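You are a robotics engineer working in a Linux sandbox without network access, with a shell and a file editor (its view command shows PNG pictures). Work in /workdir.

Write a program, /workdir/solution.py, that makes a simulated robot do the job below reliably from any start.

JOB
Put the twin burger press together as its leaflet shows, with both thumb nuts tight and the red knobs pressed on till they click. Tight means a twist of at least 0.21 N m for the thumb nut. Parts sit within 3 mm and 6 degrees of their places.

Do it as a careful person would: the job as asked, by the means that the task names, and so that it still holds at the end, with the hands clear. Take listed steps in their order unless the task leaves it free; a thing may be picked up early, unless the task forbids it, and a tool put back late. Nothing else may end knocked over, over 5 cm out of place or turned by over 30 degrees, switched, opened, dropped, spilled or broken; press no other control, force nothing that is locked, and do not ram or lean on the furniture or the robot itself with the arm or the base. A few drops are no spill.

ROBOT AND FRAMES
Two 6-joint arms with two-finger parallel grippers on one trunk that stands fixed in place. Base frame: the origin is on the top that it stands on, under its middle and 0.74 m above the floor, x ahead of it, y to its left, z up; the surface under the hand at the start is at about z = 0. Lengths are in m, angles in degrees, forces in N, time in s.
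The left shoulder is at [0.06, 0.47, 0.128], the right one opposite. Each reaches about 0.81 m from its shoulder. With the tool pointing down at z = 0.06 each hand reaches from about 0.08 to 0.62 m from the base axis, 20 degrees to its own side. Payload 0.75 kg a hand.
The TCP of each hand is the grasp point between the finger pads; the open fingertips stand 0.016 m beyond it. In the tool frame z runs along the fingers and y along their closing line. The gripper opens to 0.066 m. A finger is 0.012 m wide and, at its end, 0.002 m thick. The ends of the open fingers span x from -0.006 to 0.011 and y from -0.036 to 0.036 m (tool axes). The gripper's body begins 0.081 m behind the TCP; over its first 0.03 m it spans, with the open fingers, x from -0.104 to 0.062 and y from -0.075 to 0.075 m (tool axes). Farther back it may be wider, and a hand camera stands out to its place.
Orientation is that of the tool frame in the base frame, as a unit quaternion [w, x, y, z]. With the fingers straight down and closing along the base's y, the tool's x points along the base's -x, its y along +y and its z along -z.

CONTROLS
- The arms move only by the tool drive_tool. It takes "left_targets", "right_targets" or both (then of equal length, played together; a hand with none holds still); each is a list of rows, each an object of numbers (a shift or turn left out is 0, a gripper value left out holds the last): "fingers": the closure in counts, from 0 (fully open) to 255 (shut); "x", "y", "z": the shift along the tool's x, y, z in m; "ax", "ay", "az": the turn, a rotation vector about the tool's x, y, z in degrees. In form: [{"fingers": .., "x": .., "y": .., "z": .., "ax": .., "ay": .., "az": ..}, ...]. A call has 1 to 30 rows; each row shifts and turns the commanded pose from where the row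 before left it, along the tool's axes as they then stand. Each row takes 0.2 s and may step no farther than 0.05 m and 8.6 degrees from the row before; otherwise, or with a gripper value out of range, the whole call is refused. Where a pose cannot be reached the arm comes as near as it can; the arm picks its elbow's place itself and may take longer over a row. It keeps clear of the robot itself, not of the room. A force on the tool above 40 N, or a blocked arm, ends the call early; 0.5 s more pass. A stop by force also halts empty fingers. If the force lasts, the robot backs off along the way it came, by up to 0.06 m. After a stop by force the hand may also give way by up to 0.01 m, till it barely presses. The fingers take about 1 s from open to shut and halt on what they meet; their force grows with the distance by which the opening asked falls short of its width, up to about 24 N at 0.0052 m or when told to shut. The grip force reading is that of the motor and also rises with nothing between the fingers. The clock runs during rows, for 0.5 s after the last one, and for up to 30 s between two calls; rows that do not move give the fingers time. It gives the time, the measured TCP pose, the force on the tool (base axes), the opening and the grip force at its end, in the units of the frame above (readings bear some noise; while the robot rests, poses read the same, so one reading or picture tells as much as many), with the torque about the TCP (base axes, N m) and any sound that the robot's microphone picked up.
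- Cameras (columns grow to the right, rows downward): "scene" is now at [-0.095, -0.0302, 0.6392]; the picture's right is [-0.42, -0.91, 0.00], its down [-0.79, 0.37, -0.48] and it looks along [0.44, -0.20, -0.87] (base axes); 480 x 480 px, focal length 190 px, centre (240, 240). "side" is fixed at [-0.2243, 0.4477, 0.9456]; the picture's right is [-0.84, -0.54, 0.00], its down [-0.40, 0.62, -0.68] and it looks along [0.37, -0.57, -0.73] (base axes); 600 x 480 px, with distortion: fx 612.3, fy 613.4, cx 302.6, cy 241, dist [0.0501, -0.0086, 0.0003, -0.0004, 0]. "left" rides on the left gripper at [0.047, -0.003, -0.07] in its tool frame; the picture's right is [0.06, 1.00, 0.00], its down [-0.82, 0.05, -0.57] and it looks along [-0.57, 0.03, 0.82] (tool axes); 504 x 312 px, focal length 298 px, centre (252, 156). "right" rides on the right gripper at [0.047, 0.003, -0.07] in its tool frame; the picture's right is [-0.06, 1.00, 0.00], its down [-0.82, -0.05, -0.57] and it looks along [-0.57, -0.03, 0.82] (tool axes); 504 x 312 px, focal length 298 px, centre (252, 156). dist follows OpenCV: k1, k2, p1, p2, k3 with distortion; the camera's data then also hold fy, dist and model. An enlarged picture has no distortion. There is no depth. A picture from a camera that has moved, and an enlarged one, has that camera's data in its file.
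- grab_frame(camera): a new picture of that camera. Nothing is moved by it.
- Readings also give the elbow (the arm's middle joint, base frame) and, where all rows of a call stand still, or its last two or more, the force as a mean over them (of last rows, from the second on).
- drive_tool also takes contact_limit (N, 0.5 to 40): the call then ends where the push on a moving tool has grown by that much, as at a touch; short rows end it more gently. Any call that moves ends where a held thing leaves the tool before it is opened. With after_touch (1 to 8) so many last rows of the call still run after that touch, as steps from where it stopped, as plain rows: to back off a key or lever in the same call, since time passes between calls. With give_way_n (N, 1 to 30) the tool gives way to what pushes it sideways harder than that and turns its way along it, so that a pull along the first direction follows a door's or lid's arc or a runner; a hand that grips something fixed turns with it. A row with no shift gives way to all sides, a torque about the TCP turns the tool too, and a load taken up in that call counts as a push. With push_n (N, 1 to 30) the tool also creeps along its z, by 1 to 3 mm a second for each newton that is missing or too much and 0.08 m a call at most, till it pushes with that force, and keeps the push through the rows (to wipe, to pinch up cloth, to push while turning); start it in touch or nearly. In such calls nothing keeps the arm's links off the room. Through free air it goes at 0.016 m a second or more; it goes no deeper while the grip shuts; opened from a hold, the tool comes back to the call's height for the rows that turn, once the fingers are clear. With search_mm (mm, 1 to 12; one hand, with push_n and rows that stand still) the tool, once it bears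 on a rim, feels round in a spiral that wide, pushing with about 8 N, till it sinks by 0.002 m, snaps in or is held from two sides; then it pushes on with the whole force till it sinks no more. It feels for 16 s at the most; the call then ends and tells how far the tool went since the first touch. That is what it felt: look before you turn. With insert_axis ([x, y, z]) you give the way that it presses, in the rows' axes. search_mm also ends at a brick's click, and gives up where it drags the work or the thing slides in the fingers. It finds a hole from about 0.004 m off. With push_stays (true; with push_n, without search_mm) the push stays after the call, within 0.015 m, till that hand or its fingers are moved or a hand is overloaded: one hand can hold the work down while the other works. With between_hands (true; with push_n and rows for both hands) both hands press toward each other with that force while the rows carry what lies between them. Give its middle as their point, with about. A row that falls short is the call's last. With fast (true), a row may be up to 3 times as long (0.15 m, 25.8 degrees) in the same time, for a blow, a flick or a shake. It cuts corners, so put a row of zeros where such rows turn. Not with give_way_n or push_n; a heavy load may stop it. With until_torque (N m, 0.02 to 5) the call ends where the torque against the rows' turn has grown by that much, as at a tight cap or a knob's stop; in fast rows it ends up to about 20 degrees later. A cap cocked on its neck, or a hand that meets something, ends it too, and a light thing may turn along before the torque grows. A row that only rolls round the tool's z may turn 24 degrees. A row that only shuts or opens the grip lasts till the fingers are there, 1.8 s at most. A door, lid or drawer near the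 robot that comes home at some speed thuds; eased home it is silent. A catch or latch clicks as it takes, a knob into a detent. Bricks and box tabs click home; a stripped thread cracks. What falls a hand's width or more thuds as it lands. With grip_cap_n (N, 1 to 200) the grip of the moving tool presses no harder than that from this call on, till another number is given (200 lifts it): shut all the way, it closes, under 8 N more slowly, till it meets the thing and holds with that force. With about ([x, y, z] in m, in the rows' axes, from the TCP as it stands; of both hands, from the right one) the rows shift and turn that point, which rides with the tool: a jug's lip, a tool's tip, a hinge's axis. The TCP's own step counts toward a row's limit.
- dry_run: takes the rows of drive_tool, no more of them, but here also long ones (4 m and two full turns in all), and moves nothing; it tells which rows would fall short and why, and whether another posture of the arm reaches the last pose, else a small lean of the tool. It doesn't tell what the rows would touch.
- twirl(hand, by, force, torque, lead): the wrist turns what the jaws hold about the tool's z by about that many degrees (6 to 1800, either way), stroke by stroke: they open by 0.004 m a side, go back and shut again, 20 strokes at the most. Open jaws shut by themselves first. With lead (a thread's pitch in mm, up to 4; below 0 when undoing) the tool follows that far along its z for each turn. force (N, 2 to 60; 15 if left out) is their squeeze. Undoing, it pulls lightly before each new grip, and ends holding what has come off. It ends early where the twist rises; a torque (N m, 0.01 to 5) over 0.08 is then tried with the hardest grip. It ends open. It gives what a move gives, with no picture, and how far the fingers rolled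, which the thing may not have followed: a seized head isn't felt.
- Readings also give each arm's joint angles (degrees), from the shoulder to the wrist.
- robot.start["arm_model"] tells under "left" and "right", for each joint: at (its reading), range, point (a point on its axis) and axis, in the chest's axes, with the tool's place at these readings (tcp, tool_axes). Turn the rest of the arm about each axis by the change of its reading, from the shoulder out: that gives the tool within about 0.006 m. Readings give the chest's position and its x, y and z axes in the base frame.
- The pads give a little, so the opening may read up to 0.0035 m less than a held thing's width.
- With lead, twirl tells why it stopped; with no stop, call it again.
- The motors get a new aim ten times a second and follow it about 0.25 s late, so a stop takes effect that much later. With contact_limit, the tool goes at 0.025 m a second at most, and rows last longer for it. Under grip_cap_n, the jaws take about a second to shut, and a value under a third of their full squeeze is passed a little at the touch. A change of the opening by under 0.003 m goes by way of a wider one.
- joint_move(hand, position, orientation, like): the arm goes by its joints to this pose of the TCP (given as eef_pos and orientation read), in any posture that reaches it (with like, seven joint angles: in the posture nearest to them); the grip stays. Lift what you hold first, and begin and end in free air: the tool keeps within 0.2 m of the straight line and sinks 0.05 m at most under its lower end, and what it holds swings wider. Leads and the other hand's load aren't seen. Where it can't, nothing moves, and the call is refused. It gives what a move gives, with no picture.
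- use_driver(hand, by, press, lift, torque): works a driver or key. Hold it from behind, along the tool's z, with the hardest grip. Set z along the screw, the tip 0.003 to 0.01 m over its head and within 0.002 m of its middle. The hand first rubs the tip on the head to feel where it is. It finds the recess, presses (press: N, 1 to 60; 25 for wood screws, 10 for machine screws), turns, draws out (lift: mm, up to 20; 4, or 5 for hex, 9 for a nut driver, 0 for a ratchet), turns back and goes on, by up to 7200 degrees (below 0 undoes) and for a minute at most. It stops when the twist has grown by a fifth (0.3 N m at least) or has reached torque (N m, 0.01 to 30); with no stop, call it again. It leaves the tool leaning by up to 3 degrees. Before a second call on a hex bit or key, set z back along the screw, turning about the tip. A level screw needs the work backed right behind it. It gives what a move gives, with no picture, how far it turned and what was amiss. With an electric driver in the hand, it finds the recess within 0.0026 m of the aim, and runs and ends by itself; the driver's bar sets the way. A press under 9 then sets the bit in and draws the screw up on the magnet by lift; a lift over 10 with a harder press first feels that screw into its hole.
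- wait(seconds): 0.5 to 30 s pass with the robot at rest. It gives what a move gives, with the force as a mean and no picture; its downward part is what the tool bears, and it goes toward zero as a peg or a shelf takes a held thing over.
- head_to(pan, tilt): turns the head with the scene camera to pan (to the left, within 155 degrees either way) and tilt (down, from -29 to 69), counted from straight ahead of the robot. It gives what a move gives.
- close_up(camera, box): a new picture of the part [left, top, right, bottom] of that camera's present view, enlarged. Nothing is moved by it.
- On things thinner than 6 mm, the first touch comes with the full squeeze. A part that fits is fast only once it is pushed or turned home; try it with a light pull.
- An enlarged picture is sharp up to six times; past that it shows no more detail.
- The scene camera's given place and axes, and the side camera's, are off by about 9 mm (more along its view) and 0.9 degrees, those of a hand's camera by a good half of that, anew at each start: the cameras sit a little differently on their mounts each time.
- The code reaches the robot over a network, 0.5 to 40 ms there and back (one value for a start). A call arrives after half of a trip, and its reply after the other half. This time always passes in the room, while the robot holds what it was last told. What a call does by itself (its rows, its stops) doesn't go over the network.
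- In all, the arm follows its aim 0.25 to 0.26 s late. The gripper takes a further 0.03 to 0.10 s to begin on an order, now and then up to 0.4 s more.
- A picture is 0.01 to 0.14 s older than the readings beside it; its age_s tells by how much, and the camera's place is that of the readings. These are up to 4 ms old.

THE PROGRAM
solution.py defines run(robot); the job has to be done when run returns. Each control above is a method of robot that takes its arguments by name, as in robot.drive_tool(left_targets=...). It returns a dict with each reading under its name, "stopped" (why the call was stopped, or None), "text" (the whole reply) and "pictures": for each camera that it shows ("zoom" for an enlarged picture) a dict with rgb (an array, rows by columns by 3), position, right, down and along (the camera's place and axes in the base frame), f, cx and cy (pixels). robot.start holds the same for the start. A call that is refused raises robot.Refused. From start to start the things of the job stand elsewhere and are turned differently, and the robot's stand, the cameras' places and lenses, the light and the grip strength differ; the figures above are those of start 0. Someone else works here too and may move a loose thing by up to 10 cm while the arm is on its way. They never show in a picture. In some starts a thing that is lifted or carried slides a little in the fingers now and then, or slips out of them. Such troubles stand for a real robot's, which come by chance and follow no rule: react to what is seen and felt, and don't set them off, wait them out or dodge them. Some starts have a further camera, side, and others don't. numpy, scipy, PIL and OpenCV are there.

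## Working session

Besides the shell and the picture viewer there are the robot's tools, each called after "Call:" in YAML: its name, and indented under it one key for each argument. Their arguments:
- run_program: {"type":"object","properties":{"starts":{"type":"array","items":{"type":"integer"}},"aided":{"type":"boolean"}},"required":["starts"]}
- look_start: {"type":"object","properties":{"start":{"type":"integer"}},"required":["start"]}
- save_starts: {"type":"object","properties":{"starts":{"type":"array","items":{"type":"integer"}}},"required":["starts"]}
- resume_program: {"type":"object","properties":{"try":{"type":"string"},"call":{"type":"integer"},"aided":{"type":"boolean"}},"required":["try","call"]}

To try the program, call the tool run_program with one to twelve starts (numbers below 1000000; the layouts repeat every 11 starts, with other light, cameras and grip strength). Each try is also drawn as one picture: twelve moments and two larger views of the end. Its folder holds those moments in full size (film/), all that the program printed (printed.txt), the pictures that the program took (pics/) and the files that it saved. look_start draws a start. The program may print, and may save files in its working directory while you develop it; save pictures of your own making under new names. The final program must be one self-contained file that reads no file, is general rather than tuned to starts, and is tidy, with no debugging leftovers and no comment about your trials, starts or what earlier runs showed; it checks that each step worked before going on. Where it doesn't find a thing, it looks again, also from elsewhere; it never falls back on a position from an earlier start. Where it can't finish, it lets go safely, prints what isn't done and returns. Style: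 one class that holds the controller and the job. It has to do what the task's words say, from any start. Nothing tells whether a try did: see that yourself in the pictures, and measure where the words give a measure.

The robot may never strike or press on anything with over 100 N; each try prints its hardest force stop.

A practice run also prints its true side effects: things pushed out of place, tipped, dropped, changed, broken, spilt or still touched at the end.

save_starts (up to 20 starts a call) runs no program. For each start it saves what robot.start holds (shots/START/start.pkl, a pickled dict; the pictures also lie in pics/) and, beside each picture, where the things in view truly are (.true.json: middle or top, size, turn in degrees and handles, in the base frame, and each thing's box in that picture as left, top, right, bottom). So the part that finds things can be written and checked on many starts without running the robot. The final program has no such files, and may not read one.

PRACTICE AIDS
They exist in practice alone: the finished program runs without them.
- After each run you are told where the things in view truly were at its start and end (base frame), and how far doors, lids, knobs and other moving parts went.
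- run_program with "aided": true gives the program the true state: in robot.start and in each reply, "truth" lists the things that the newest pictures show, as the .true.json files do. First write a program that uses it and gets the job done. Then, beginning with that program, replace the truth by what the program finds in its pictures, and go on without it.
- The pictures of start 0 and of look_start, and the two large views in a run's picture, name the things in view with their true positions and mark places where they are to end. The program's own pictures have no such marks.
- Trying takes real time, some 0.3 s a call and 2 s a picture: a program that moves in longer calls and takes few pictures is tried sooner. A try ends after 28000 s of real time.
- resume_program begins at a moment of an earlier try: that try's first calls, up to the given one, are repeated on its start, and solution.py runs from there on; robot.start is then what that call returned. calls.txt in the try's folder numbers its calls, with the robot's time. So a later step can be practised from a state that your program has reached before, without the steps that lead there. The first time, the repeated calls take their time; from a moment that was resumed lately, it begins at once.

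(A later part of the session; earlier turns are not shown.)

```bash
cd /workdir; cat src/e_job.py
```

```text
    # ---- looking round ----

    def clear_left_arm(self):
        left = self.tool_reading("left")
        if left[1, 3] < 0.4:
            aside = pose([0.3 - left[0, 3], 0.47 - left[1, 3], max(0.26 - left[2, 3], 0)]) @ left
            self.call("drive_tool", left_targets=self.rows(left, blend(left, aside, 24)))

    def park(self):
        self.travel(pointing([0.34, -0.44, 0.27], 0))

    def viewpoint(self, spot, distance, turn=0., lean=0.):
        """A clear pose, near this turn and lean, from which the hand camera sees the spot between the fingers."""
        options = list(itertools.product(np.arange(-180, 180, 20) * DEG, np.arange(-30, 31, 10) * DEG, (0, 0.05)))
        yaw = heading(spot - SHOULDER) + turn
        tools = [pointing(spot, yaw + round_by, tip, [0.025 - 0.3 * (distance + more), 0, distance + more])
                 for round_by, tip, more in options]
        costs = np.array([abs(round_by) + 3 * abs(tip - lean) + 10 * more for round_by, tip, more in options])
        return self.choose(tools, costs, OPEN, [0, 0, -0.01], load=self.held())

    def look_at(self, spot, distance, turn=0., lean=0.):
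        """Takes the hand camera to a viewpoint; False if there is none."""
        tool = self.viewpoint(spot, distance, turn, lean)
        if tool is not None:
            self.travel(tool)
        return tool is not None

    def sweep(self, wanted):
        """Passes the hand camera over the table till the wanted things are found."""
        spots = [np.array([x, y, 0]) for y in (-0.52, -0.28, -0.04) for x in (0.2, 0.42)] + [np.array([0.06, -0.24, 0])]
        for turn in 0, np.pi / 2:
            hints = [thing.last_seen[:3, 3] * [1, 1, 0] for thing in wanted if thing.last_seen is not None]
            for spot in hints + spots:
                if all(thing.pose is not None for thing in wanted):
                    return
                if self.look_at(spot, 0.24, turn):
                    self.find(self.hand_pictures())

    def search(self):
        """Finds whatever is missing or has been moved, with the head and then with the hand camera."""
        self.park()
        self.table_unchanged()
        if self.missing() and not self.find(self.head_pictures()):
            self.sweep(self.missing())
        self.map_room()
        if self.base.pose is None:
            raise RuntimeError("the base is nowhere to be seen")

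    def survey(self):
        """Gets both arms out of the head's view and finds the parts."""
        self.clear_left_arm()
        self.park()
        self.call("head_to", pan=-30, tilt=54)
        self.first_survey = [self.develop(self.call("grab_frame", camera="scene")["pictures"]["scene"], False)]
        self.first_survey += self.head_pictures()
        self.find(self.first_survey)
        self.map_room()

    def calibrate(self):
        """Learns the errors of the arm and the hand camera from the fingers and from views of the base."""
        pictures = []
        for opening in 0.024, OPEN:
            self.grip(opening)
            pictures.append(self.zoom("right", self.hand_pictures()[0], np.array([[120, 40], [385, 195]]), 0))
        if not self.fit(pictures, self.fingers, 0.02, 0.45):
            raise RuntimeError("the hand camera does not show the fingers")
        spot, pictures = self.where(self.base)[:3, 3] + 0.03 * EZ, []
        for turn, lean in (-140, 0), (-70, 15), (0, -15), (0, 20), (70, -10), (140, 0):
            if self.look_at(spot, 0.19, turn * DEG, lean * DEG):
                pictures += self.hand_pictures()
                pictures.append(self.zoom("right", pictures[-1], np.array([[115, 0], [390, 170]]), 0))
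        doubt = self.covariance.copy()
        if not self.fit(pictures[::2], self.base, 0.05, 0.6):
            self.forget(self.base)
            raise RuntimeError("the hand camera does not show the base")
        self.covariance += 0.05 * doubt
        self.fit(pictures, self.base, 0.011)
        self.clutter = None
        self.map_room()

    # ---- taking a part and putting it down ----

    @staticmethod
    def gape(part, spare=18):
        return min(OPEN, (HANDLING[part.kind].width + spare) * MM)

    @staticmethod
    def overhang(part):
        """How far a part stands above the fingertips that hold it."""
        return (HANDLING[part.kind].height - HANDLING[part.kind].grip) * MM

    def grasp_for(self, part):
        """The best pose in which to take a part."""
        frame, handling = self.where(part), HANDLING[part.kind]
        radial = heading(frame[:3, 3] - SHOULDER)
        yaws = radial + np.arange(-170, 171, 10) * DEG
        if part.kind == "bridge":
            yaws = heading(frame[:3, 0]) + np.array([0, np.pi])
        options = list(itertools.product(yaws, np.arange(-36, 37, 6) * DEG))
        tools = [pointing(apply(frame, (handling.grip + 4 * abs(np.sin(lean))) * MM * EZ), yaw, lean,
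                          [handling.ahead * MM, 0, TIP]) for yaw, lean in options]
        costs = np.array([0.15 * abs(wrap(yaw - radial)) + 3 * abs(lean) + 2 * (abs(lean) > handling.lean * DEG + 1e-3)
                          for yaw, lean in options])
        retreats = [-tool[:3, 2] * (self.overhang(part) + 0.055) for tool in tools]
        tool = self.choose(tools, costs, self.gape(part), retreats, [part])
        if tool is None:
            raise RuntimeError(f"there is no way to take the {part.kind}")
        return tool

    def sight(self, part, tool, *doubts):
        """Looks at a part and returns the tool pose, shifted by as much as the part has."""
        before = self.where(part)
        if not self.follow_up(self.hand_pictures(part), part, *doubts, LYING if part.carrier is None else SLID):
            self.forget(part)
            raise RuntimeError(f"the {part.kind} is not where it was")
        after = self.where(part)
        return (after @ inverse(before) if part.kind == "bridge" else pose((after - before)[:3, 3])) @ tool

    def reach_for(self, part):
        """Brings the open fingers round a part, looking at it on the way."""
        self.grip(OPEN)
        for _ in range(3):
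            planned = self.grasp_for(part)
            self.travel(planned @ pose(-(self.overhang(part) + 0.055) * EZ))
            tool = self.sight(part, planned)
            if not self.table_unchanged():
                raise RuntimeError("something has been moved")
            if np.linalg.norm((tool - planned)[:3, 3]) < 0.009:
                break
        above = pose(-(self.overhang(part) + 0.01) * EZ)
        self.slide(tool @ above)
        tool = self.sight(part, tool, NUDGED)
        self.grip(self.gape(part))
        self.creep(tool @ above @ pose(0.005 * EZ), 0.006, -tool[:3, 2])
        self.trim(tool @ above, TIP * EZ, 1 * MM, 0.03 * (part.kind == "bridge"))
        if self.creep(tool, max(0.005, self.overhang(part) / 3), -tool[:3, 2]) > 2.5 * MM:
            raise RuntimeError(f"the fingers met something at the {part.kind}")

    def close_on(self, part):
        frame = self.where(part)
        self.grip(0)
        if abs(self.opening() / MM - HANDLING[part.kind].width + 1.2) > 3:
            self.forget(part)
            raise RuntimeError(f"the fingers missed the {part.kind}")
        self.put(part, "hand", frame, (2, 1, 2, 2))
        part.pose[1, 3] = 0

    def take(self, part):
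        self.reach_for(part)
        self.close_on(part)
        self.lift_to(self.where("hand") @ pose(-0.03 * EZ))
        self.watch(part)

    def watch(self, part, *others):
        """Measures how the hand holds a part; gives the pictures, which show the others too."""
        pictures = self.hand_pictures(part, *others)
        if self.opening() < 3 * MM or not self.follow_up(pictures, part, SLID, ASKEW):
            raise RuntimeError(f"the {part.kind} has slipped")
        return pictures

    def held_badly(self, part):
        """Whether the part sits in the fingers so that they cannot bring it to its place."""
        handling = HANDLING[part.kind]
        lean = np.arccos(min(-part.pose[2, 2], 1))
        tips = apply(inverse(part.pose), [handling.ahead * MM, 0, TIP])[2]
        return lean > (handling.lean + 4) * DEG or (part.kind in ("ring", "disc") and tips < 0.6 * handling.grip * MM)

    def tool_for(self, part, frame):
        """The tool pose that puts the held part at this pose, turned about its axis as little as may be."""
        spin = heading((inverse(frame) @ self.where(part))[:3, 0])
        if part.kind == "bridge":
            spin = np.pi * np.round(spin / np.pi)
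        return frame @ pose(turn=spin * EZ) @ inverse(part.pose)

    def release_for(self, part, frame, rise):
        """The best tool pose in which to set the held part at this pose, coming down from rise above it."""
        spins = np.array([0, np.pi]) if part.kind == "bridge" else np.arange(0, 360, 10) * DEG
        tools = np.array([frame @ pose(turn=spin * EZ) @ inverse(part.pose) for spin in spins])
        inward = unit((self.where(self.base)[:3, 3] - frame[:3, 3]) * [1, 1, 0]) * (part.kind != "bridge")
        costs = 0.2 * abs(solve_arm(tools)[:, 5]) + 0.6 * tools[:, :3, 0] @ inward
        return self.choose(tools, costs, self.gape(part, 12), rise * EZ)

    def let_go(self, part, carrier):
        frame = self.where(part)
        self.relax()
        self.grip(self.gape(part, 12))
        self.put(part, carrier, frame, (1, 1, 1, 1))

    def free_spots(self, part):
        """Places on the table with room for the part and the hand, the best first."""
        spots = np.array([SHOULDER * [1, 1, 0] + radius * np.array([np.cos(angle), np.sin(angle), 0])
                          for radius in np.arange(0.26, 0.5, 0.02) for angle in np.arange(-9, 95, 4) * DEG])
        yaws = heading((spots - SHOULDER).T) + np.pi / 2
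        frames = [pose(spot, yaw * EZ) for spot, yaw in zip(spots, yaws)]
        points = np.array([apply(frame, part.shape.edges[::5, :3] * [1, 1, 0] + 0.008 * EZ) for frame in frames])
        free = np.minimum(self.distance_to_things(points), self.distance_to_room(points)).min(1)
        costs = np.linalg.norm(spots - self.where(part)[:3, 3], axis=1) - 10 * free.clip(None, 0.055)
        return [frames[index] for index in np.argsort(costs)[:12]]

    def set_aside(self, part):
        """Sets the held part down on a free spot where the hand can take it from straight above."""
        for frame in self.free_spots(part):
            tool = self.release_for(part, frame, 0.03)
            if tool is not None:
                break
        else:
            raise RuntimeError(f"there is no room to set the {part.kind} down")
        self.travel(pose(0.025 * EZ) @ tool)
        self.follow_up(self.hand_pictures(part), part, SLID, ASKEW)
        self.creep(self.tool_for(part, frame), 0.006)
        self.let_go(part, None)
        self.rise(self.overhang(part) + 0.035)
        frame = self.where(part)
        self.put(part, None, pose(frame[:3, 3] * [1, 1, 0], heading(frame[:3, 0]) * EZ), LYING)

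    # ---- putting the press together ----

    def place_of(self, kind, side, height=None):
        """The pose of a part at its place, or over it with its underside at this height in mm."""
        handling = HANDLING[kind]
        height = handling.rest if height is None else height
        return self.where(self.base) @ pose(np.array([handling.pitch * side, 0, height]) * MM)

    def miss(self, part, frame):
        """How far the part is beside and above this pose, and how much it is tilted against it."""
        local = inverse(frame) @ self.where(part)
        beside = np.hypot(*local[:2, 3]) + (0.088 * abs(local[1, 0]) if part.kind == "bridge" else 0)
        return beside, local[2, 3], np.arccos(min(abs(local[2, 2]), 1))

    def in_place(self, part, side, height=None):
        """Whether the part is at its place, or on its way there and no higher than this."""
        if part is None or part.pose is None:
            return False
        beside, above, tilt = self.miss(part, self.place_of(part.kind, side, height))
        return beside < 3 * MM and -12 * MM < above < 2 * MM and tilt < 5.5 * DEG

    def line_up(self, part, side):
        """Measures the held part, the base and the part that takes it."""
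        mate = self.fitted.get((HANDLING[part.kind].mate, side))
        pictures = self.watch(part, *[mate] * (mate is not None))
        if not self.follow_up(pictures, self.base, NUDGED, LYING):
            self.forget(self.base)
            raise RuntimeError("the base is not where it was")
        if mate is not None:
            self.follow_up(pictures, mate, NUDGED)

    def over_place(self, part, side, height, centred=False):
        """The tool pose that holds the part at this height over the part that takes it, or over its place."""
        frame, mate = self.place_of(part.kind, side, height), self.fitted.get((HANDLING[part.kind].mate, side))
        if mate is not None and not centred:
            frame[:2, 3] = apply(self.where(mate), HANDLING[mate.kind].height * MM * EZ)[:2]
        return self.tool_for(part, frame)

    def lower_in(self, part, side, offset):
        """Lowers the held part into its place, aiming finely before each narrow fit; stops where it catches."""
        handling = HANDLING[part.kind]
        for gate in handling.gates:
            if self.where(part)[2, 3] > gate * MM:
                tool = pose(offset) @ self.over_place(part, side, gate + 2)
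                self.creep(tool, 0.005)
                self.trim(tool, part.pose[:3, 3], 0.55 * MM, 0.06 * (part.kind == "bridge"))
                if self.creep(pose(offset) @ self.over_place(part, side, max(gate - 4, handling.depth)), 0.003) > 2 * MM:
                    return
        self.creep(self.over_place(part, side, handling.depth, part.kind == "plunger"), 0.006)

    def insert(self, part, side):
        """Carries the held part over its place and puts it in; where it catches, lifts it and aims again."""
        handling = HANDLING[part.kind]
        hover = (max(handling.gates[0] + 35, 115) - handling.depth) * MM
        tool = self.release_for(part, self.place_of(part.kind, side, handling.depth), hover)
        if tool is None:
            raise RuntimeError(f"there is no room to put the {part.kind} in")
        self.travel(pose(hover * EZ) @ tool)
        self.line_up(part, side)
        gate = handling.gates[0]
        for offset in 0.7 * MM * np.array([0 * EX, 0 * EX, EX, EY, -EX, -EY]):
            if self.held_badly(part):
                raise RuntimeError(f"the {part.kind} has shifted in the fingers")
            self.lift_to(self.over_place(part, side, gate + 10))
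            self.line_up(part, side)
            self.lower_in(part, side, offset)
            self.line_up(part, side)
            if self.in_place(part, side, handling.depth):
                return
            gate = min((gate for gate in handling.gates if gate + 3 > self.where(part)[2, 3] / MM), default=gate)
        raise RuntimeError(f"the {part.kind} does not go in")

    def check_on_press(self, part, side, *frames):
        """Measures the base and a part that was left on it, be it at its place or near one of these poses."""
        self.put(part, self.base, (frames or [self.place_of(part.kind, side)])[0], SLID)
        pictures = self.hand_pictures(part)
        self.follow_up(pictures, self.base, (2, 0, 0, 2))
        return self.guess(pictures, part, self.base, [self.place_of(part.kind, side), *frames], SLID, 0.65)

    def tighten(self, nut, side):
        """Runs a nut down its stud, setting the fingers anew between runs, till it is down and tight.

        A nut that goes stiff before it is down is turned back once round.
        """
        handling, stiff = HANDLING["nut"], False
        for _ in range(9):
            frame = self.where(nut)
            self.grip(self.gape(nut))
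            self.rise(0.012)
            if not (self.check_on_press(nut, side, frame, pose(-0.003 * EZ) @ frame) and self.in_place(nut, side, 101)):
                raise RuntimeError("the nut is not on its stud")
            height = self.miss(nut, self.place_of("nut", side, 0))[1] / MM
            if stiff and height < handling.rest + 1.2:
                return
            tool = self.place_of("nut", side, height + handling.grip + 1) @ pointing(0, 0, 0, TIP * EZ)
            tool = tool @ pose(turn=heading((inverse(tool) @ self.where("hand"))[:3, 0]) * EZ)
            self.creep(pose(0.002 * EZ) @ tool, 0.006)
            self.trim(tool, TIP * EZ, 0.7 * MM)
            self.creep(tool, 0.002)
            self.relax()
            run = dict(by=-360, force=24, lead=-THREAD) if stiff else dict(by=720, force=15, lead=THREAD, torque=TWIST)
            stiff = "torque asked for" in self.call("twirl", hand="right", **run)["text"]
            self.restart_aim()
        raise RuntimeError("the nut does not come tight")

    def press_on(self):
        """Presses the held knob down, and once more and harder if it has not clicked."""
        for force in 25, 30:
            self.drive([STILL] * 12, push_n=force)
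            if "snap" in self.heard or "click" in self.heard:
                break

    def fit_part(self, kind, side, part):
        """Does one step with this part, going on from wherever the part is now."""
        handling, self.heard = HANDLING[kind], ""
        if part.carrier == "hand" or not self.in_place(part, side, None if kind == "disc" else handling.depth):
            if part.carrier != "hand":
                self.take(part)
            if self.held_badly(part):
                self.set_aside(part)
                self.take(part)
            self.insert(part, side)
        elif kind in ("nut", "knob"):
            self.reach_for(part)
            if kind == "knob":
                self.close_on(part)
        if part.carrier == "hand":
            if kind == "knob":
                self.press_on()
            self.let_go(part, self.base)
        if kind == "nut":
            self.tighten(part, side)
        frame = self.where(part)
        self.rise(self.overhang(part) + 0.03)
        if not self.check_on_press(part, side, frame) or not self.in_place(part, side):
            raise RuntimeError(f"the {kind} does not sit at its place")

    def recover(self, side, part, regrip):
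        """After a setback: gets the hand clear, and finds out where everything is."""
        self.drive([STILL] * 4)
        if self.held() is not None and self.opening() < 3 * MM:
            self.forget(self.held())
        if self.held() is None:
            self.grip(self.opening() + 0.012)
        self.rise(max(0.16 - self.where("hand")[2, 3], 0.02))
        if self.held() is None:
            self.grip(OPEN)
        if part is not None and part.pose is None and self.base.pose is not None:
            self.seek_on_press(part, side)
        self.search()
        if self.held() is not None and regrip:
            self.set_aside(part)

    def seek_on_press(self, part, side):
        """Looks whether a part that was lost over its place has come to rest there."""
        handling = HANDLING[part.kind]
        place = self.place_of(part.kind, side)
        if part.last_seen is None or np.linalg.norm((part.last_seen - place)[:2, 3]) > 0.04:
            return
        frames = [self.place_of(part.kind, side, height) for height in (handling.rest, handling.depth, *handling.gates)]
        for turn in 0, np.pi / 2:
            if part.pose is None and self.look_at(place[:3, 3] + handling.height * MM * EZ, 0.08, turn):
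                self.put(part, self.base, place, ASKEW)
                pictures = self.hand_pictures(part)
                if not self.guess(pictures, part, self.base, frames, SLID):
                    self.guess(pictures, part, self.base, frames, ASKEW)

    def choose_part(self, kind, side):
        """The nearest loose part of this kind."""
        loose = [part for part in self.known() if part.kind == kind and part.carrier is None]
        if not loose:
            raise RuntimeError(f"no {kind} is to be seen")
        return min(loose, key=lambda part: np.linalg.norm((self.where(part) - self.place_of(kind, side))[:3, 3]))

    def do_step(self, kind, side):
        """Fits one part, with several attempts."""
        part = None
        for attempt in range(7):
            try:
                if attempt:
                    self.recover(side, part, attempt % 2 == 0)
                if part is None or part.carrier is None:
                    part = self.choose_part(kind, side)
                self.fit_part(kind, side, part)
                self.fitted[kind, side] = part
                return
            except (RuntimeError, self.robot.Refused) as setback:
                print(f"Setback with a {kind}: {setback}.")
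        raise RuntimeError(f"the {kind} could not be fitted")

    def get_ready(self):
        self.survey()
        for attempt in range(3):
            try:
                if self.base.pose is None:
                    self.search()
                self.calibrate()
                if self.missing():
                    self.search()
                return
            except RuntimeError as setback:
                print(f"Setback: {setback}.")
        raise RuntimeError("the robot could not find its bearings")

    def withdraw(self):
        """Puts down whatever the hand holds and takes the hand away."""
        try:
            if self.held() is not None:
                self.rise(max(0.16 - self.where("hand")[2, 3], 0.02))
                self.set_aside(self.held())
            self.grip(OPEN)
            self.park()
        except (RuntimeError, self.robot.Refused) as setback:
            print(f"The hand could not withdraw: {setback}.")

    def assemble(self):
        try:
            self.get_ready()
            for kind, side in STEPS:
                self.do_step(kind, side)
        except (RuntimeError, self.robot.Refused) as setback:
            print(f"Giving up: {setback}.")
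        self.withdraw()
        left = [kind for kind, side in STEPS if (kind, side) not in self.fitted]
        print(f"Not fitted: {', '.join(left)}." if left else "The press is put together.")


def run(robot):
    PressAssembler(robot).assemble()
```

Call:
run_program:
  starts: [2,4,8]

```text
start 2: the program ran to its end; ended at 442 s after 447 calls; force stops 0; side effects: none; picture: runs/010_start2/film.png
truly, at the start (base frame, m): press base middle [0.34, -0.202, 0.051], turned 96.0 degrees; press bridge middle [0.037, -0.3, 0.005], turned 86.0 degrees; mould ring middle [0.149, -0.043, 0.016], turned -151.0 degrees; mould disc middle [0.224, -0.186, 0.005], turned -105.0 degrees; press plunger middle [0.16, -0.573, 0.047], turned -58.0 degrees; mould ring middle [0.22, 0.054, 0.016], turned -176.0 degrees; mould disc middle [0.394, 0.007, 0.005], turned -170.0 degrees; press plunger middle [0.165, -0.402, 0.047], turned 108.0 degrees; thumb nut middle [0.486, -0.439, 0.008], turned -6.0 degrees; push knob middle [0.2, -0.334, 0.013], turned -147.0 degrees; thumb nut middle [0.39, -0.478, 0.008], turned -165.0 degrees; push knob middle [0.326, -0.507, 0.013], turned 119.0 degrees; pump stand middle [0.333, 0.36, 0.02], turned -90.0 degrees; pump barrel middle [0.419, 0.215, 0.067], turned 90.0 degrees; pump barrel middle [0.371, 0.215, 0.067], turned 90.0 degrees; drip pan middle [0.216, 0.36, 0.008], turned -92.0 degrees
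truly, at the end (base frame, m): press base middle [0.34, -0.202, 0.051], turned 96.0 degrees; press bridge middle [0.037, -0.3, 0.005], turned 86.0 degrees; mould ring middle [0.336, -0.166, 0.033], turned 85.0 degrees; mould disc middle [0.335, -0.166, 0.022], turned 150.0 degrees; press plunger middle [0.16, -0.573, 0.047], turned -58.0 degrees; mould ring middle [0.343, -0.237, 0.033], turned 171.0 degrees; mould disc middle [0.342, -0.237, 0.022], turned 59.0 degrees; press plunger middle [0.336, -0.166, 0.074], turned 44.0 degrees; thumb nut middle [0.486, -0.439, 0.008], turned -6.0 degrees; push knob middle [0.2, -0.334, 0.013], turned -147.0 degrees; thumb nut middle [0.39, -0.478, 0.008], turned -165.0 degrees; push knob middle [0.326, -0.507, 0.013], turned 119.0 degrees; pump stand middle [0.333, 0.36, 0.02], turned -90.0 degrees; pump barrel middle [0.419, 0.215, 0.067], turned 90.0 degrees; pump barrel middle [0.371, 0.215, 0.067], turned 90.0 degrees; drip pan middle [0.216, 0.36, 0.008], turned -92.0 degrees
Setback with a plunger: the arm stopped: stopped in row 5 (right hand): the held thing left the tool; the commanded pose is now the measured one.
Setback with a plunger: there is no way to take the plunger.
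Setback with a plunger: there is no way to take the plunger.
Setback with a plunger: there is no way to take the plunger.
Setback with a plunger: there is no way to take the plunger.
Setback with a plunger: there is no way to take the plunger.
Setback with a plunger: there is no way to take the plunger.
Setback with a plunger: there is no way to take the plunger.
Giving up: the plunger could not be fitted.
Not fitted: plunger, bridge, nut, nut, knob, knob.

start 4: the program ran to its end; ended at 409 s after 320 calls; force stops 0; side effects: none; picture: runs/010_start4/film.png
truly, at the start (base frame, m): press base middle [0.192, -0.173, 0.051], turned -16.0 degrees; press bridge middle [0.398, -0.017, 0.005], turned -87.0 degrees; mould ring middle [0.357, -0.303, 0.016], turned 26.0 degrees; mould disc middle [0.32, 0.099, 0.005], turned 172.0 degrees; press plunger middle [0.212, -0.021, 0.047], turned -147.0 degrees; mould ring middle [0.328, 0.001, 0.016], turned -100.0 degrees; mould disc middle [0.22, 0.095, 0.005], turned 48.0 degrees; press plunger middle [0.108, -0.301, 0.047], turned -123.0 degrees; thumb nut middle [0.005, -0.355, 0.008], turned -100.0 degrees; push knob middle [0.495, -0.429, 0.013], turned -101.0 degrees; thumb nut middle [0.323, -0.485, 0.008], turned -38.0 degrees; push knob middle [0.198, -0.426, 0.013], turned -134.0 degrees; pump spout middle [0.309, 0.178, 0.011], turned -90.0 degrees; valve ball middle [0.217, 0.217, 0.019], turned 90.0 degrees; pump plunger middle [0.275, 0.265, 0.061], turned 90.0 degrees; pump plunger middle [0.323, 0.265, 0.061], turned 90.0 degrees
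truly, at the end (base frame, m): press base middle [0.192, -0.173, 0.051], turned -16.0 degrees; press bridge middle [0.398, -0.017, 0.005], turned -87.0 degrees; mould ring middle [0.227, -0.184, 0.033], turned 119.0 degrees; mould disc middle [0.226, -0.184, 0.022], turned 76.0 degrees; press plunger middle [0.212, -0.021, 0.047], turned -147.0 degrees; mould ring middle [0.158, -0.164, 0.033], turned -135.0 degrees; mould disc middle [0.158, -0.164, 0.022], turned 176.0 degrees; press plunger middle [0.108, -0.301, 0.047], turned -123.0 degrees; thumb nut middle [0.005, -0.355, 0.008], turned -100.0 degrees; push knob middle [0.495, -0.429, 0.013], turned -101.0 degrees; thumb nut middle [0.323, -0.485, 0.008], turned -38.0 degrees; push knob middle [0.198, -0.426, 0.013], turned -134.0 degrees; pump stand middle [0.332, 0.41, 0.02], turned -90.0 degrees; drip pan middle [0.216, 0.41, 0.008], turned -92.0 degrees; pump barrel middle [0.371, 0.265, 0.067], turned 90.0 degrees; pump plunger middle [0.323, 0.265, 0.061], turned 90.0 degrees
Setback with a disc: the disc does not sit at its place.
Setback with a disc: the fingers missed the disc.
Setback with a disc: the disc does not sit at its place.
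Setback with a disc: the disc does not sit at its place.
Setback with a disc: the disc does not sit at its place.
Setback with a disc: the disc does not sit at its place.
Setback with a disc: the disc does not sit at its place.
Giving up: the disc could not be fitted.
Not fitted: disc, plunger, plunger, bridge, nut, nut, knob, knob.

start 8: the program ran to its end; ended at 993 s after 704 calls; force stops 0; side effects: none; picture: runs/010_start8/film.png
truly, at the start (base frame, m): press base middle [0.211, -0.104, 0.051], turned 1.0 degrees; press bridge middle [0.085, -0.288, 0.005], turned 87.0 degrees; mould ring middle [0.39, -0.023, 0.016], turned -26.0 degrees; mould disc middle [0.432, -0.178, 0.005], turned 141.0 degrees; press plunger middle [0.312, -0.355, 0.047], turned 84.0 degrees; mould ring middle [0.437, -0.334, 0.016], turned 105.0 degrees; mould disc middle [0.297, 0.008, 0.005], turned 84.0 degrees; press plunger middle [0.23, -0.541, 0.047], turned -53.0 degrees; thumb nut middle [0.457, -0.443, 0.008], turned -173.0 degrees; push knob middle [0.184, -0.352, 0.013], turned 67.0 degrees; thumb nut middle [0.201, -0.442, 0.008], turned 54.0 degrees; push knob middle [0.3, -0.28, 0.013], turned -126.0 degrees; pump spout middle [0.309, 0.128, 0.011], turned -90.0 degrees; pump plunger middle [0.275, 0.215, 0.061], turned 90.0 degrees; pump plunger middle [0.323, 0.215, 0.061], turned 90.0 degrees; pump barrel middle [0.371, 0.215, 0.067], turned 90.0 degrees
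truly, at the end (base frame, m): press base middle [0.233, -0.107, 0.051], turned -1.0 degrees; press bridge middle [0.233, -0.107, 0.085], turned 0.0 degrees; mould ring middle [0.269, -0.107, 0.033], turned 65.0 degrees; mould disc middle [0.197, -0.107, 0.022], turned 108.0 degrees; press plunger middle [0.27, -0.108, 0.074], turned -148.0 degrees; mould ring middle [0.197, -0.106, 0.033], turned 126.0 degrees; mould disc middle [0.27, -0.107, 0.022], turned -116.0 degrees; press plunger middle [0.198, -0.106, 0.074], turned -12.0 degrees; thumb nut middle [0.374, -0.39, 0.008], turned 31.0 degrees; push knob middle [0.338, -0.447, 0.013], turned 163.0 degrees; thumb nut middle [0.321, -0.108, 0.1], turned -107.0 degrees; push knob middle [0.3, -0.28, 0.013], turned -126.0 degrees; pump stand middle [0.333, 0.36, 0.02], turned -90.0 degrees; drip pan middle [0.216, 0.36, 0.008], turned -92.0 degrees; pump barrel middle [0.371, 0.215, 0.067], turned 90.0 degrees; pump plunger middle [0.323, 0.215, 0.061], turned 90.0 degrees
Setback with a nut: the nut is not on its stud.
Setback with a nut: the arm stopped: stopped in row 6 (right hand): the held thing left the tool; the commanded pose is now the measured one.
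Setback with a nut: the nut has slipped.
Setback with a nut: the nut has slipped.
Setback with a nut: the nut is not where it was.
Setback with a nut: the base is not where it was.
Setback with a nut: the nut is not where it was.
Giving up: the nut could not be fitted.
Not fitted: nut, nut, knob, knob.
```

```bash
cd /workdir/runs; grep -n ">>\|!!\|FORGET" 010_start2/log.txt | cut -c1-120 | head -60; echo; grep -n "left the tool" 010_start2/log.txt | head -2
```

```text
1:   0    0.0  >> survey
15:   9    3.5  >> calibrate
33:  39   39.2  >> do_step ring 1
34:  39   39.2   >> take ring
51:  60   66.8   >> insert ring 1
59:  68   78.3    >> lower_in ring 1
77:  84   94.9    >> lower_in ring 1
93:  98  110.9   >> let_go ring base
100: 103  115.6  >> do_step ring -1
101: 103  115.6   >> take ring
119: 124  141.5   >> insert ring -1
127: 131  150.4    >> lower_in ring -1
138: 140  160.4   >> let_go ring base
145: 145  165.1  >> do_step disc 1
146: 145  165.1   >> take disc
161: 163  182.1   >> insert disc 1
171: 172  191.6    >> lower_in disc 1
183: 182  201.5   >> let_go disc base
190: 187  206.3  >> do_step disc -1
191: 187  206.3   >> take disc
206: 205  226.6   >> set_aside disc
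215: 214  241.3    >> let_go disc None
220: 218  247.1   >> take disc
236: 237  269.3   >> insert disc -1
246: 246  277.0    >> lower_in disc -1
258: 256  287.3   >> let_go disc base
265: 261  292.1  >> do_step plunger 1
266: 261  292.1   >> take plunger
286: 284  317.6   >> insert plunger 1
290: 286  319.4    !! insert the arm stopped: stopped in row 5 (right hand): the held thing left the tool; the commanded
291: 286  319.4   >> recover 1 plunger False
292: 287  320.7    FORGET plunger
296: 290  325.3    >> seek_on_press plunger 1
297: 290  325.3    >> search
300: 298  328.6   >> take plunger
317: 318  352.5   >> insert plunger 1
327: 327  361.3    >> lower_in plunger 1
343: 341  377.8   >> let_go plunger base
350: 346  383.1  >> do_step plunger -1
351: 346  383.1   >> take plunger
362: 355  385.0    !! take there is no way to take the plunger
363: 355  385.0   >> recover -1 plunger False
367: 359  390.0    >> search
369: 361  395.6   >> take plunger
380: 370  397.5    !! take there is no way to take the plunger
381: 370  397.5   >> recover -1 plunger True
385: 374  402.5    >> search
387: 376  404.1   >> take plunger
398: 385  405.9    !! take there is no way to take the plunger
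399: 385  405.9   >> recover -1 plunger False
403: 389  410.9    >> search
405: 391  412.5   >> take plunger
416: 400  414.4    !! take there is no way to take the plunger
417: 400  414.4   >> recover -1 plunger True
421: 404  419.3    >> search
423: 406  420.9   >> take plunger
434: 415  422.8    !! take there is no way to take the plunger
435: 415  422.8   >> recover -1 plunger False
439: 419  427.8    >> search
441: 421  429.3   >> take plunger

288: 286  319.4    CALL drive_tool {} stopped in row 5 (right hand): the held thing left the tool; the commanded pose is now the measured one tool [ 195.5 -369.6  132.1] open 0.0
290: 286  319.4    !! insert the arm stopped: stopped in row 5 (right hand): the held thing left the tool; the commanded pose is now the measured one
```

View /workdir/runs/010_start2/film.png

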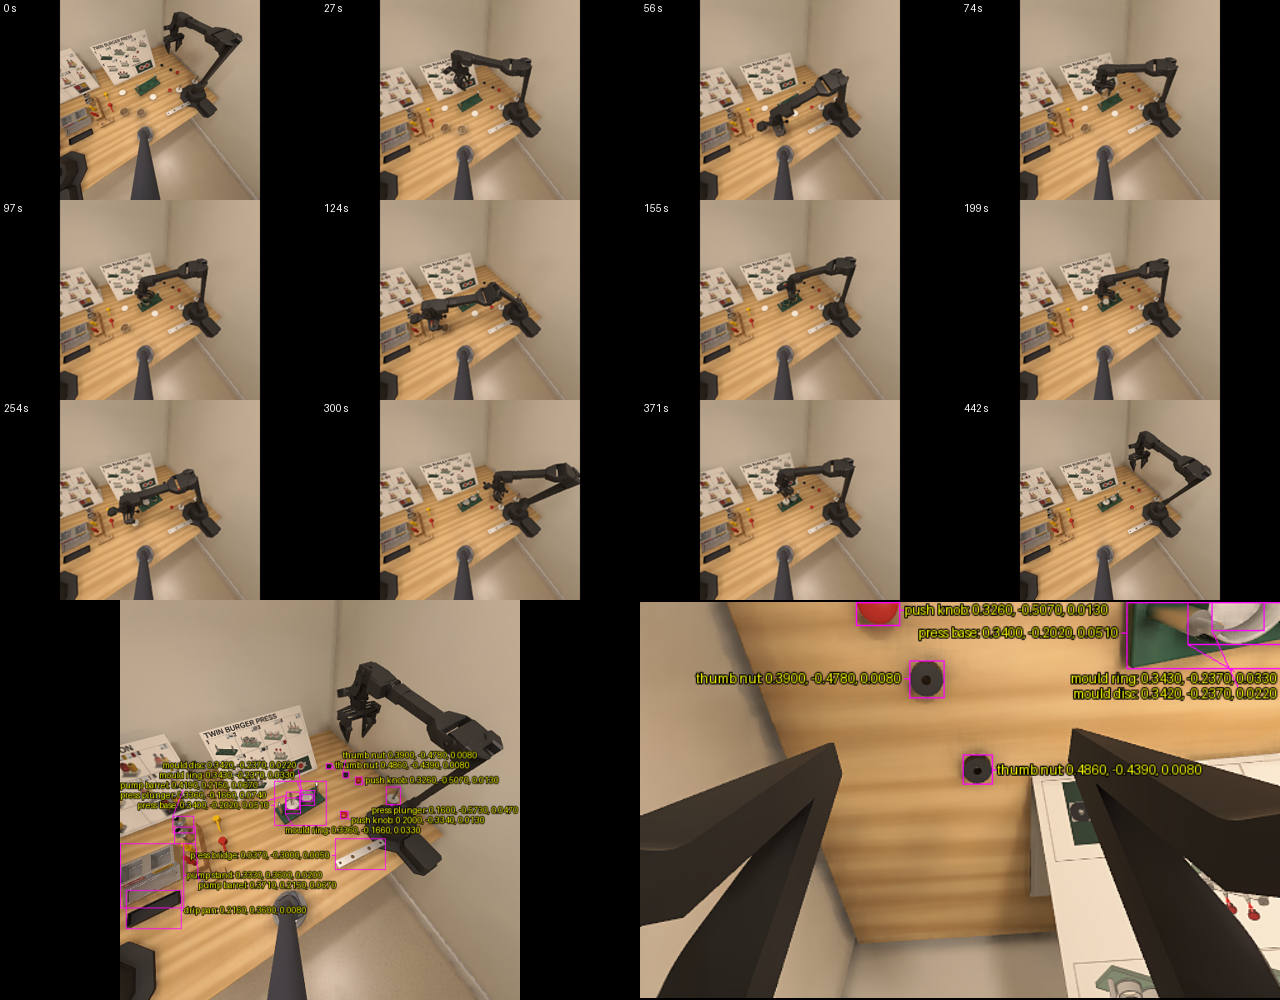

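```bash
cd /workdir/runs; sed -n 282,301p 010_start2/log.txt | cut -c1-200; sed -n 350,362p 010_start2/log.txt | cut -c1-260
```

```text
 280  314.4    grip 0 -> 10.9
 281  316.3    move 5 to [ 173.7 -386.1  109.7] err [-4.9 -3.3 -5.1] F [ -5.6  -3.7 -24.1]
 282  317.6    move 2 to [ 173.7 -386.1  109.7] err [-1.3 -0.9 -1. ] F [ -6.4  -4.1 -24.1]
 284  317.6    fit#76 plunger ok 0.65 at [ 164.9 -392.4   20.2] d [-1.6 -1.5 -7.4] tilt [2.2 0.9] in hand [-20.   -0.2  86.8] 17 
 284  317.6   >> insert plunger 1
 285  317.6    choose q [ 41.2  10.  100.6  17.6  65.9  99.7] lean 17 room 3.27
 286  319.4    CALL drive_tool {} stopped in row 5 (right hand): the held thing left the tool; the commanded pose is now the measured one tool [ 195.5 -369.6  132.1] open 0.0
 286  319.4    move 27 to [ 329.5 -160.6  203.8] err [-133.9 -209.   -71.8] F [2.2 1.6 1.1]
 286  319.4    !! insert the arm stopped: stopped in row 5 (right hand): the held thing left the tool; the commanded pose is now the measured one
 286  319.4   >> recover 1 plunger False
 287  320.7    FORGET plunger
 288  321.8    grip 12 -> 12.0
 289  323.8    move 5 to [ 194.7 -370.4  160. ] err [-3.1 -2.6 -2. ] F [-0.   0.1 -2.3]
 290  325.3    grip 66 -> 66.0
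 290  325.3    >> seek_on_press plunger 1
 290  325.3    >> search
 291  328.6     move 12 to [ 340. -440.  270.] err [ 0.6 -2.6 -2.8] F [-2.6  0.1 -2.6]
 298  328.6     fit#77 plunger ok 0.82 at [ 183.3 -381.7   -0. ] d [ 1.6 -2.1 -0. ] tilt [-0.  0.] 
 298  328.6   >> take plunger
 299  331.0    grip 66 -> 66.0
 346  383.1  >> do_step plunger -1
 346  383.1   >> take plunger
 347  385.0    grip 66 -> 65.5
 348  385.0    DRY right hand would fall short: row 5 (row 5: the arm would meet the robot's body; short by 0.023 m and 0.0 degrees; no clear posture reaches the last pose from here)
 349  385.0    DRY right hand would fall short: row 5 (row 5: the arm would meet the robot's body; short by 0.024 m and 0.0 degrees; no clear posture reaches the last pose from here)
 350  385.0    DRY right hand would fall short: row 5 (row 5: the arm would meet the robot's body; short by 0.023 m and 0.0 degrees; no clear posture reaches the last pose from here)
 351  385.0    DRY right hand would fall short: row 5 (row 5: the arm would meet the robot's body; short by 0.024 m and 0.0 degrees; no clear posture reaches the last pose from here)
 352  385.0    DRY right hand would fall short: row 5 (row 5: the arm would meet the robot's body; short by 0.028 m and 0.0 degrees; no clear posture reaches the last pose from here)
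 353  385.0    DRY right hand would fall short: row 5 (row 5: the arm would meet the robot's body; short by 0.025 m and 0.0 degrees; no clear posture reaches the last pose from here)
 354  385.0    DRY right hand would fall short: row 5 (row 5: the arm would meet the robot's body; short by 0.021 m and 0.0 degrees; no clear posture reaches the last pose from here)
 355  385.0    DRY right hand would fall short: row 5 (row 5: the arm would meet the robot's body; short by 0.021 m and 0.0 degrees; no clear posture reaches the last pose from here)
 355  385.0    choose None
 355  385.0    !! take there is no way to take the plunger
```

```bash
cd /workdir/runs; n=$(grep -n "do_step disc -1" 010_start4/log.txt | cut -d: -f1); sed -n "$((n+16)),$((n+75))p" 010_start4/log.txt | cut -c1-170
```

```text
 175  214.8    move 5 to [327.4  87.3  51.8] err [ -1.3  -3.4 -11.5] F [ 1.9  3.7 -1.4]
 176  216.3    move 3 to [327.4  87.3  51.8] err [ 0.6 -0.8 -0.5] F [-0.   0.9 -1.6]
 178  216.3    fit#54 disc ok 1.00 at [326.7  83.8  28.7] d [ 0.2  0.2 -0.1] tilt [-0.2 -0.6] in hand [ 8.  -0.1 21.4] 12 
 178  216.3   >> set_aside disc
 179  216.3    choose q [  52.4   34.6   79.7    6.6   76.3 -149.2] lean 12 room 1.83
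 181  224.0    move 30 to [320.7 -94.3  47.6] err [-0.1  0.3  5.5] F [ 2.5  3.5 -0.9]
 183  224.0    fit#55 disc ok 0.95 at [324.  -92.6  30.3] d [ 0.   0.  -0.2] tilt [-0.2 -0.9] in hand [ 8.1 -0.1 21.6] 12 
 184  225.8    move 4 to [320.6 -94.2  47. ] err [1.  0.6 4.1] F [-1.5 -2.5 -0.1]
 185  227.5    move 4 to [320.6 -94.2  45.1] err [-0.5  0.6  1.2] F [-1.3 -1.1  0.4]
 186  229.2    move 4 to [320.6 -94.2  40.3] err [-0.4 -1.  -1.8] F [0.3 0.6 1.1]
 187  230.9    move 4 to [320.6 -94.2  32.5] err [ 1.4 -0.4  0.5] F [-1.4 -2.8  0.4]
 188  232.6    move 4 to [320.6 -94.2  27. ] err [-0.1 -0.2 -0.4] F [0.4 0.5 0.9]
 189  234.1    move 3 to [320.6 -94.2  22.8] err [ 0.1  0.9 -0.2] F [ 0.9 -0.2  3.2]
 189  234.1    >> let_go disc None
 190  235.2     move 1 to [320.6 -93.3  22.6] err [0. 0. 0.] F [1.7 1.6 3.6]
 191  236.3     grip 64 -> 64.7
 192  238.7    move 7 to [320.4 -93.3  63.2] err [-0.5 -1.2 -3.2] F [-0.2  0.2 -1.5]
 192  238.7   >> take disc
 193  239.6    grip 66 -> 64.7
 194  239.6    choose q [55.1 29.3 88.6 -0.  62.1  0. ] lean 0 room 1.80
 196  247.1    move 30 to [325.6 -89.8  81. ] err [-0.9 -0.5  0. ] F [ 2.7  3.8 -0.1]
 198  247.1    fit#56 disc ok 0.98 at [324.3 -92.5   0. ] d [ 0.4 -0.2  0. ] tilt [ 0. -0.] 
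 200  250.0    move 7 to [326. -90.  36.] err [0.9 0.8 3.4] F [0.1 0.7 1.5]
 202  250.0    fit#57 disc ok 0.98 at [324.3 -92.2   0. ] d [-0.   0.3  0. ] tilt [ 0. -0.] 
 203  251.0    grip 66 -> 64.7
 204  252.7    move 4 to [326.  -89.7  33.3] err [0.8 0.2 0.1] F [0.3 0.2 1.1]
 205  254.2    move 3 to [326.  -89.7  31. ] err [ 0.2  0.1 -0.5] F [-2.2 -3.5 -0.1]
 206  255.9    move 4 to [326.  -89.7  25.5] err [-0.3 -0.   1. ] F [0.6 0.5 1.1]
 207  257.6    move 4 to [326.  -89.7  21.5] err [-0.9  0.  -0.7] F [0.4 0.2 1.3]
 208  258.9    grip 0 -> 50.5
 209  260.9    move 5 to [324.9 -89.5  50.1] err [-0.3  0.3 -3.8] F [-0.2 -0.3 -1.9]
 211  260.9    fit#58 disc ok 1.00 at [323.3 -91.2  25.7] d [ 0.2  0.1 -0.5] tilt [-0.9  0.1] in hand [ 2.1 -0.1 20.6] 1 
 211  260.9   >> insert disc -1
 212  260.9    choose q [  59.7    2.6  119.5   -1.6   58.  -121.9] lean 1 room 0.42
 214  268.3    move 29 to [ 229.  -190.2  135.6] err [ 0.7 -0.6  3.3] F [1.9 2.5 0.3]
 217  268.3    fit#59 disc ok 0.89 at [ 232.6 -190.6  118.6] d [ 0.2 -0.   0.3] tilt [-1.3 -0.7] in hand [ 2.3 -0.1 20.3] 1 
 217  268.3    fit#60 base ok 0.93 at [ 197.3 -179.5   -0. ] d [ 0.1  0.1 -0. ] tilt [-0.  -0.2] yaw 162.9
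 217  268.3    fit#61 ring ok 0.92 at [ 231.6 -190.7   16.7] d [-0.4 -0.1  0. ] tilt [ 0.  -0.2] 
 218  271.4    move 9 to [ 229.1 -190.7   79.3] err [-0.6 -0.3 -0.5] F [-0.3  0.7  1.2]
 221  271.4    fit#62 disc ok 0.96 at [ 230.9 -191.    58.3] d [-0.   0.  -0.1] tilt [ 0.8 -0.4] in hand [ 2.3 -0.1 20.5] 1 
 221  271.4    fit#63 base ok 0.93 at [ 196.8 -179.4   -0. ] d [-0.4  0.   0. ] tilt [-0.  -0.2] yaw 163.0
 221  271.4    fit#64 ring ok 0.95 at [ 231.8 -190.9   16.8] d [ 0.5 -0.2  0.1] tilt [-0.  -0.2] 
 221  271.4    >> lower_in disc -1
 222  273.6     move 4 to [ 229.2 -190.8   73.8] err [ 0.1 -0.9 -0.6] F [ 0.  -0.7  0.7]
 223  274.9     move 2 to [ 229.2 -190.8   71.4] err [-1.1 -0.  -0.2] F [-0.4 -0.4  0.7]
 224  276.1     move 1 to [ 229.  -190.8   71.1] err [-0.6 -0.3 -0.2] F [-0.9 -0.8  0.7]
 225  277.2     move 1 to [ 229.1 -190.9   70.9] err [ 0.6  0.5 -0.3] F [-0.2  0.3  0.5]
 226  278.3     move 1 to [ 229.4 -190.8   70.7] err [-0.3 -0.8  0.1] F [-0.5 -0.3 -0.5]
 227  279.4     move 1 to [ 229.2 -191.    70.7] err [ 0.2 -0.1 -0.1] F [-0.  -0.1  0.5]
 228  280.9     move 3 to [ 229.2 -190.8   67.7] err [1.8 1.1 1.9] F [0.6 0.2 0.9]
 229  282.4     move 3 to [ 229.2 -190.8   66.5] err [-0.4  0.7 -0.4] F [0.1 0.4 1.3]
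 232  282.4    fit#65 disc ok 0.97 at [ 231.3 -190.1   45.8] d [-0.   0.   0.1] tilt [0.2 0.1] in hand [ 2.3 -0.1 20.3] 1 
 232  282.4    fit#66 base ok 0.90 at [ 196.9 -179.2   -0. ] d [0.  0.3 0. ] tilt [-0.  -0.2] yaw 163.1
 232  282.4    fit#67 ring ok 0.96 at [ 232.1 -190.4   16.9] d [0.3 0.2 0.1] tilt [-0.  -0.2] 
 232  282.4    miss [0.4 0.9 0.3]
 232  282.4   >> let_go disc base
 233  283.9    move 1 to [ 228.8 -190.1   66.3] err [-0.2 -0.2  0. ] F [-0.1 -0.7 -0.8]
 234  285.0    grip 64 -> 64.7
 235  287.1   move 6 to [ 228.6 -190.3  102.1] err [ 0.  -0.3  0.5] F [ 0.2 -0.1 -2.3]
 237  287.1   fit#68 base ok 0.92 at [ 197.4 -179.3   -0. ] d [ 0.4 -0.2 -0. ] tilt [-0.  -0.2] yaw 163.0
```

```bash
cd /workdir/runs; grep -n "fit#\(69\|7[0-9]\)\b\|miss\|!!" 010_start4/log.txt | cut -c1-190 | tail -32; cd 010_start4/ov; python3 -c "
import cv2,numpy as np
a=[cv2.imread(f'{k:03d}.jpg') for k in (69,)]
cv2.imwrite('/workdir/tmp/a.png',np.vstack(a))"
```

```text
67:  71   88.7    miss [0.9 0.3 0.4]
74:  76   93.3   miss [ 0.7 -0.5  0. ]
109: 106  133.8    miss [ 0.6 -0.1  0.3]
116: 111  138.5   miss [ 0.5 -0.3  0.1]
156: 152  188.9    miss [1.1 0.8 0.2]
163: 157  193.6   miss [ 1.1 -0.3  0.8]
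234: 232  282.4    miss [0.4 0.9 0.3]
240: 237  287.1   fit#69 disc ok 0.78 0.96 0.96 at [ 233.5 -190.1   46.7] d [2.1 0.1 0.7] tilt [-1.3  3.4] 
241: 237  287.1   miss [ 1.7 29.7  3.8]
248: 244  302.0   miss [ 1.7 29.7  3.8]
253: 249  308.4    fit#70 disc ok 0.77 at [ 232.4 -190.4   47.4] d [-1.1 -0.3  0.7] tilt [-1.6  3.5] 
255: 253  311.3    fit#71 disc ok 0.86 at [ 231.9 -191.1   47.4] d [-0.5 -0.6  0. ] tilt [0.1 2.7] 
262: 258  319.0    !! take the fingers missed the disc
270: 266  328.4     fit#72 disc ok 0.97 0.93 0.86 0.97 at [ 231.9 -190.8   16.3] d [ 0.1 -0.8 -0.7] tilt [ 0.5 -1.4] 
273: 268  333.1   miss [ 0.8 -0.7  1.3]
275: 270  336.3   fit#73 base NO 0.00 at [ 197.3 -179.4   -0. ] d [0. 0. 0.] tilt [-0.  -0.2] yaw 163.0
276: 270  336.3   fit#74 disc NO 0.00 0.00 0.00 at [ 231.7 -190.    17. ] d [0. 0. 0.] tilt [-0.  -0.2] 
285: 278  345.9     fit#75 disc ok 0.98 0.82 0.88 0.98 at [ 231.6 -190.4   17.3] d [-0.2 -0.3  0.3] tilt [ 0.  -1.6] 
288: 280  350.6   miss [0.4 0.3 1.5]
290: 282  353.8   fit#76 base NO 0.00 at [ 197.3 -179.4   -0. ] d [0. 0. 0.] tilt [-0.  -0.2] yaw 163.0
291: 282  353.8   fit#77 disc NO 0.00 0.00 0.00 at [ 231.7 -190.    17. ] d [0. 0. 0.] tilt [-0.  -0.2] 
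300: 290  363.5     fit#78 disc ok 0.98 0.88 0.87 0.98 at [ 231.6 -190.3   17.3] d [-0.1 -0.2  0.3] tilt [ 0.2 -1.2] 
303: 292  368.1   miss [0.3 0.3 1.1]
305: 294  371.3   fit#79 base NO 0.00 at [ 197.3 -179.4   -0. ] d [0. 0. 0.] tilt [-0.  -0.2] yaw 163.0
318: 304  385.6   miss [0.2 0.3 1. ]
333: 316  403.2   miss [0.2 0.1 0.7]
338: 318  406.3   !! do_step the disc could not be fitted
```

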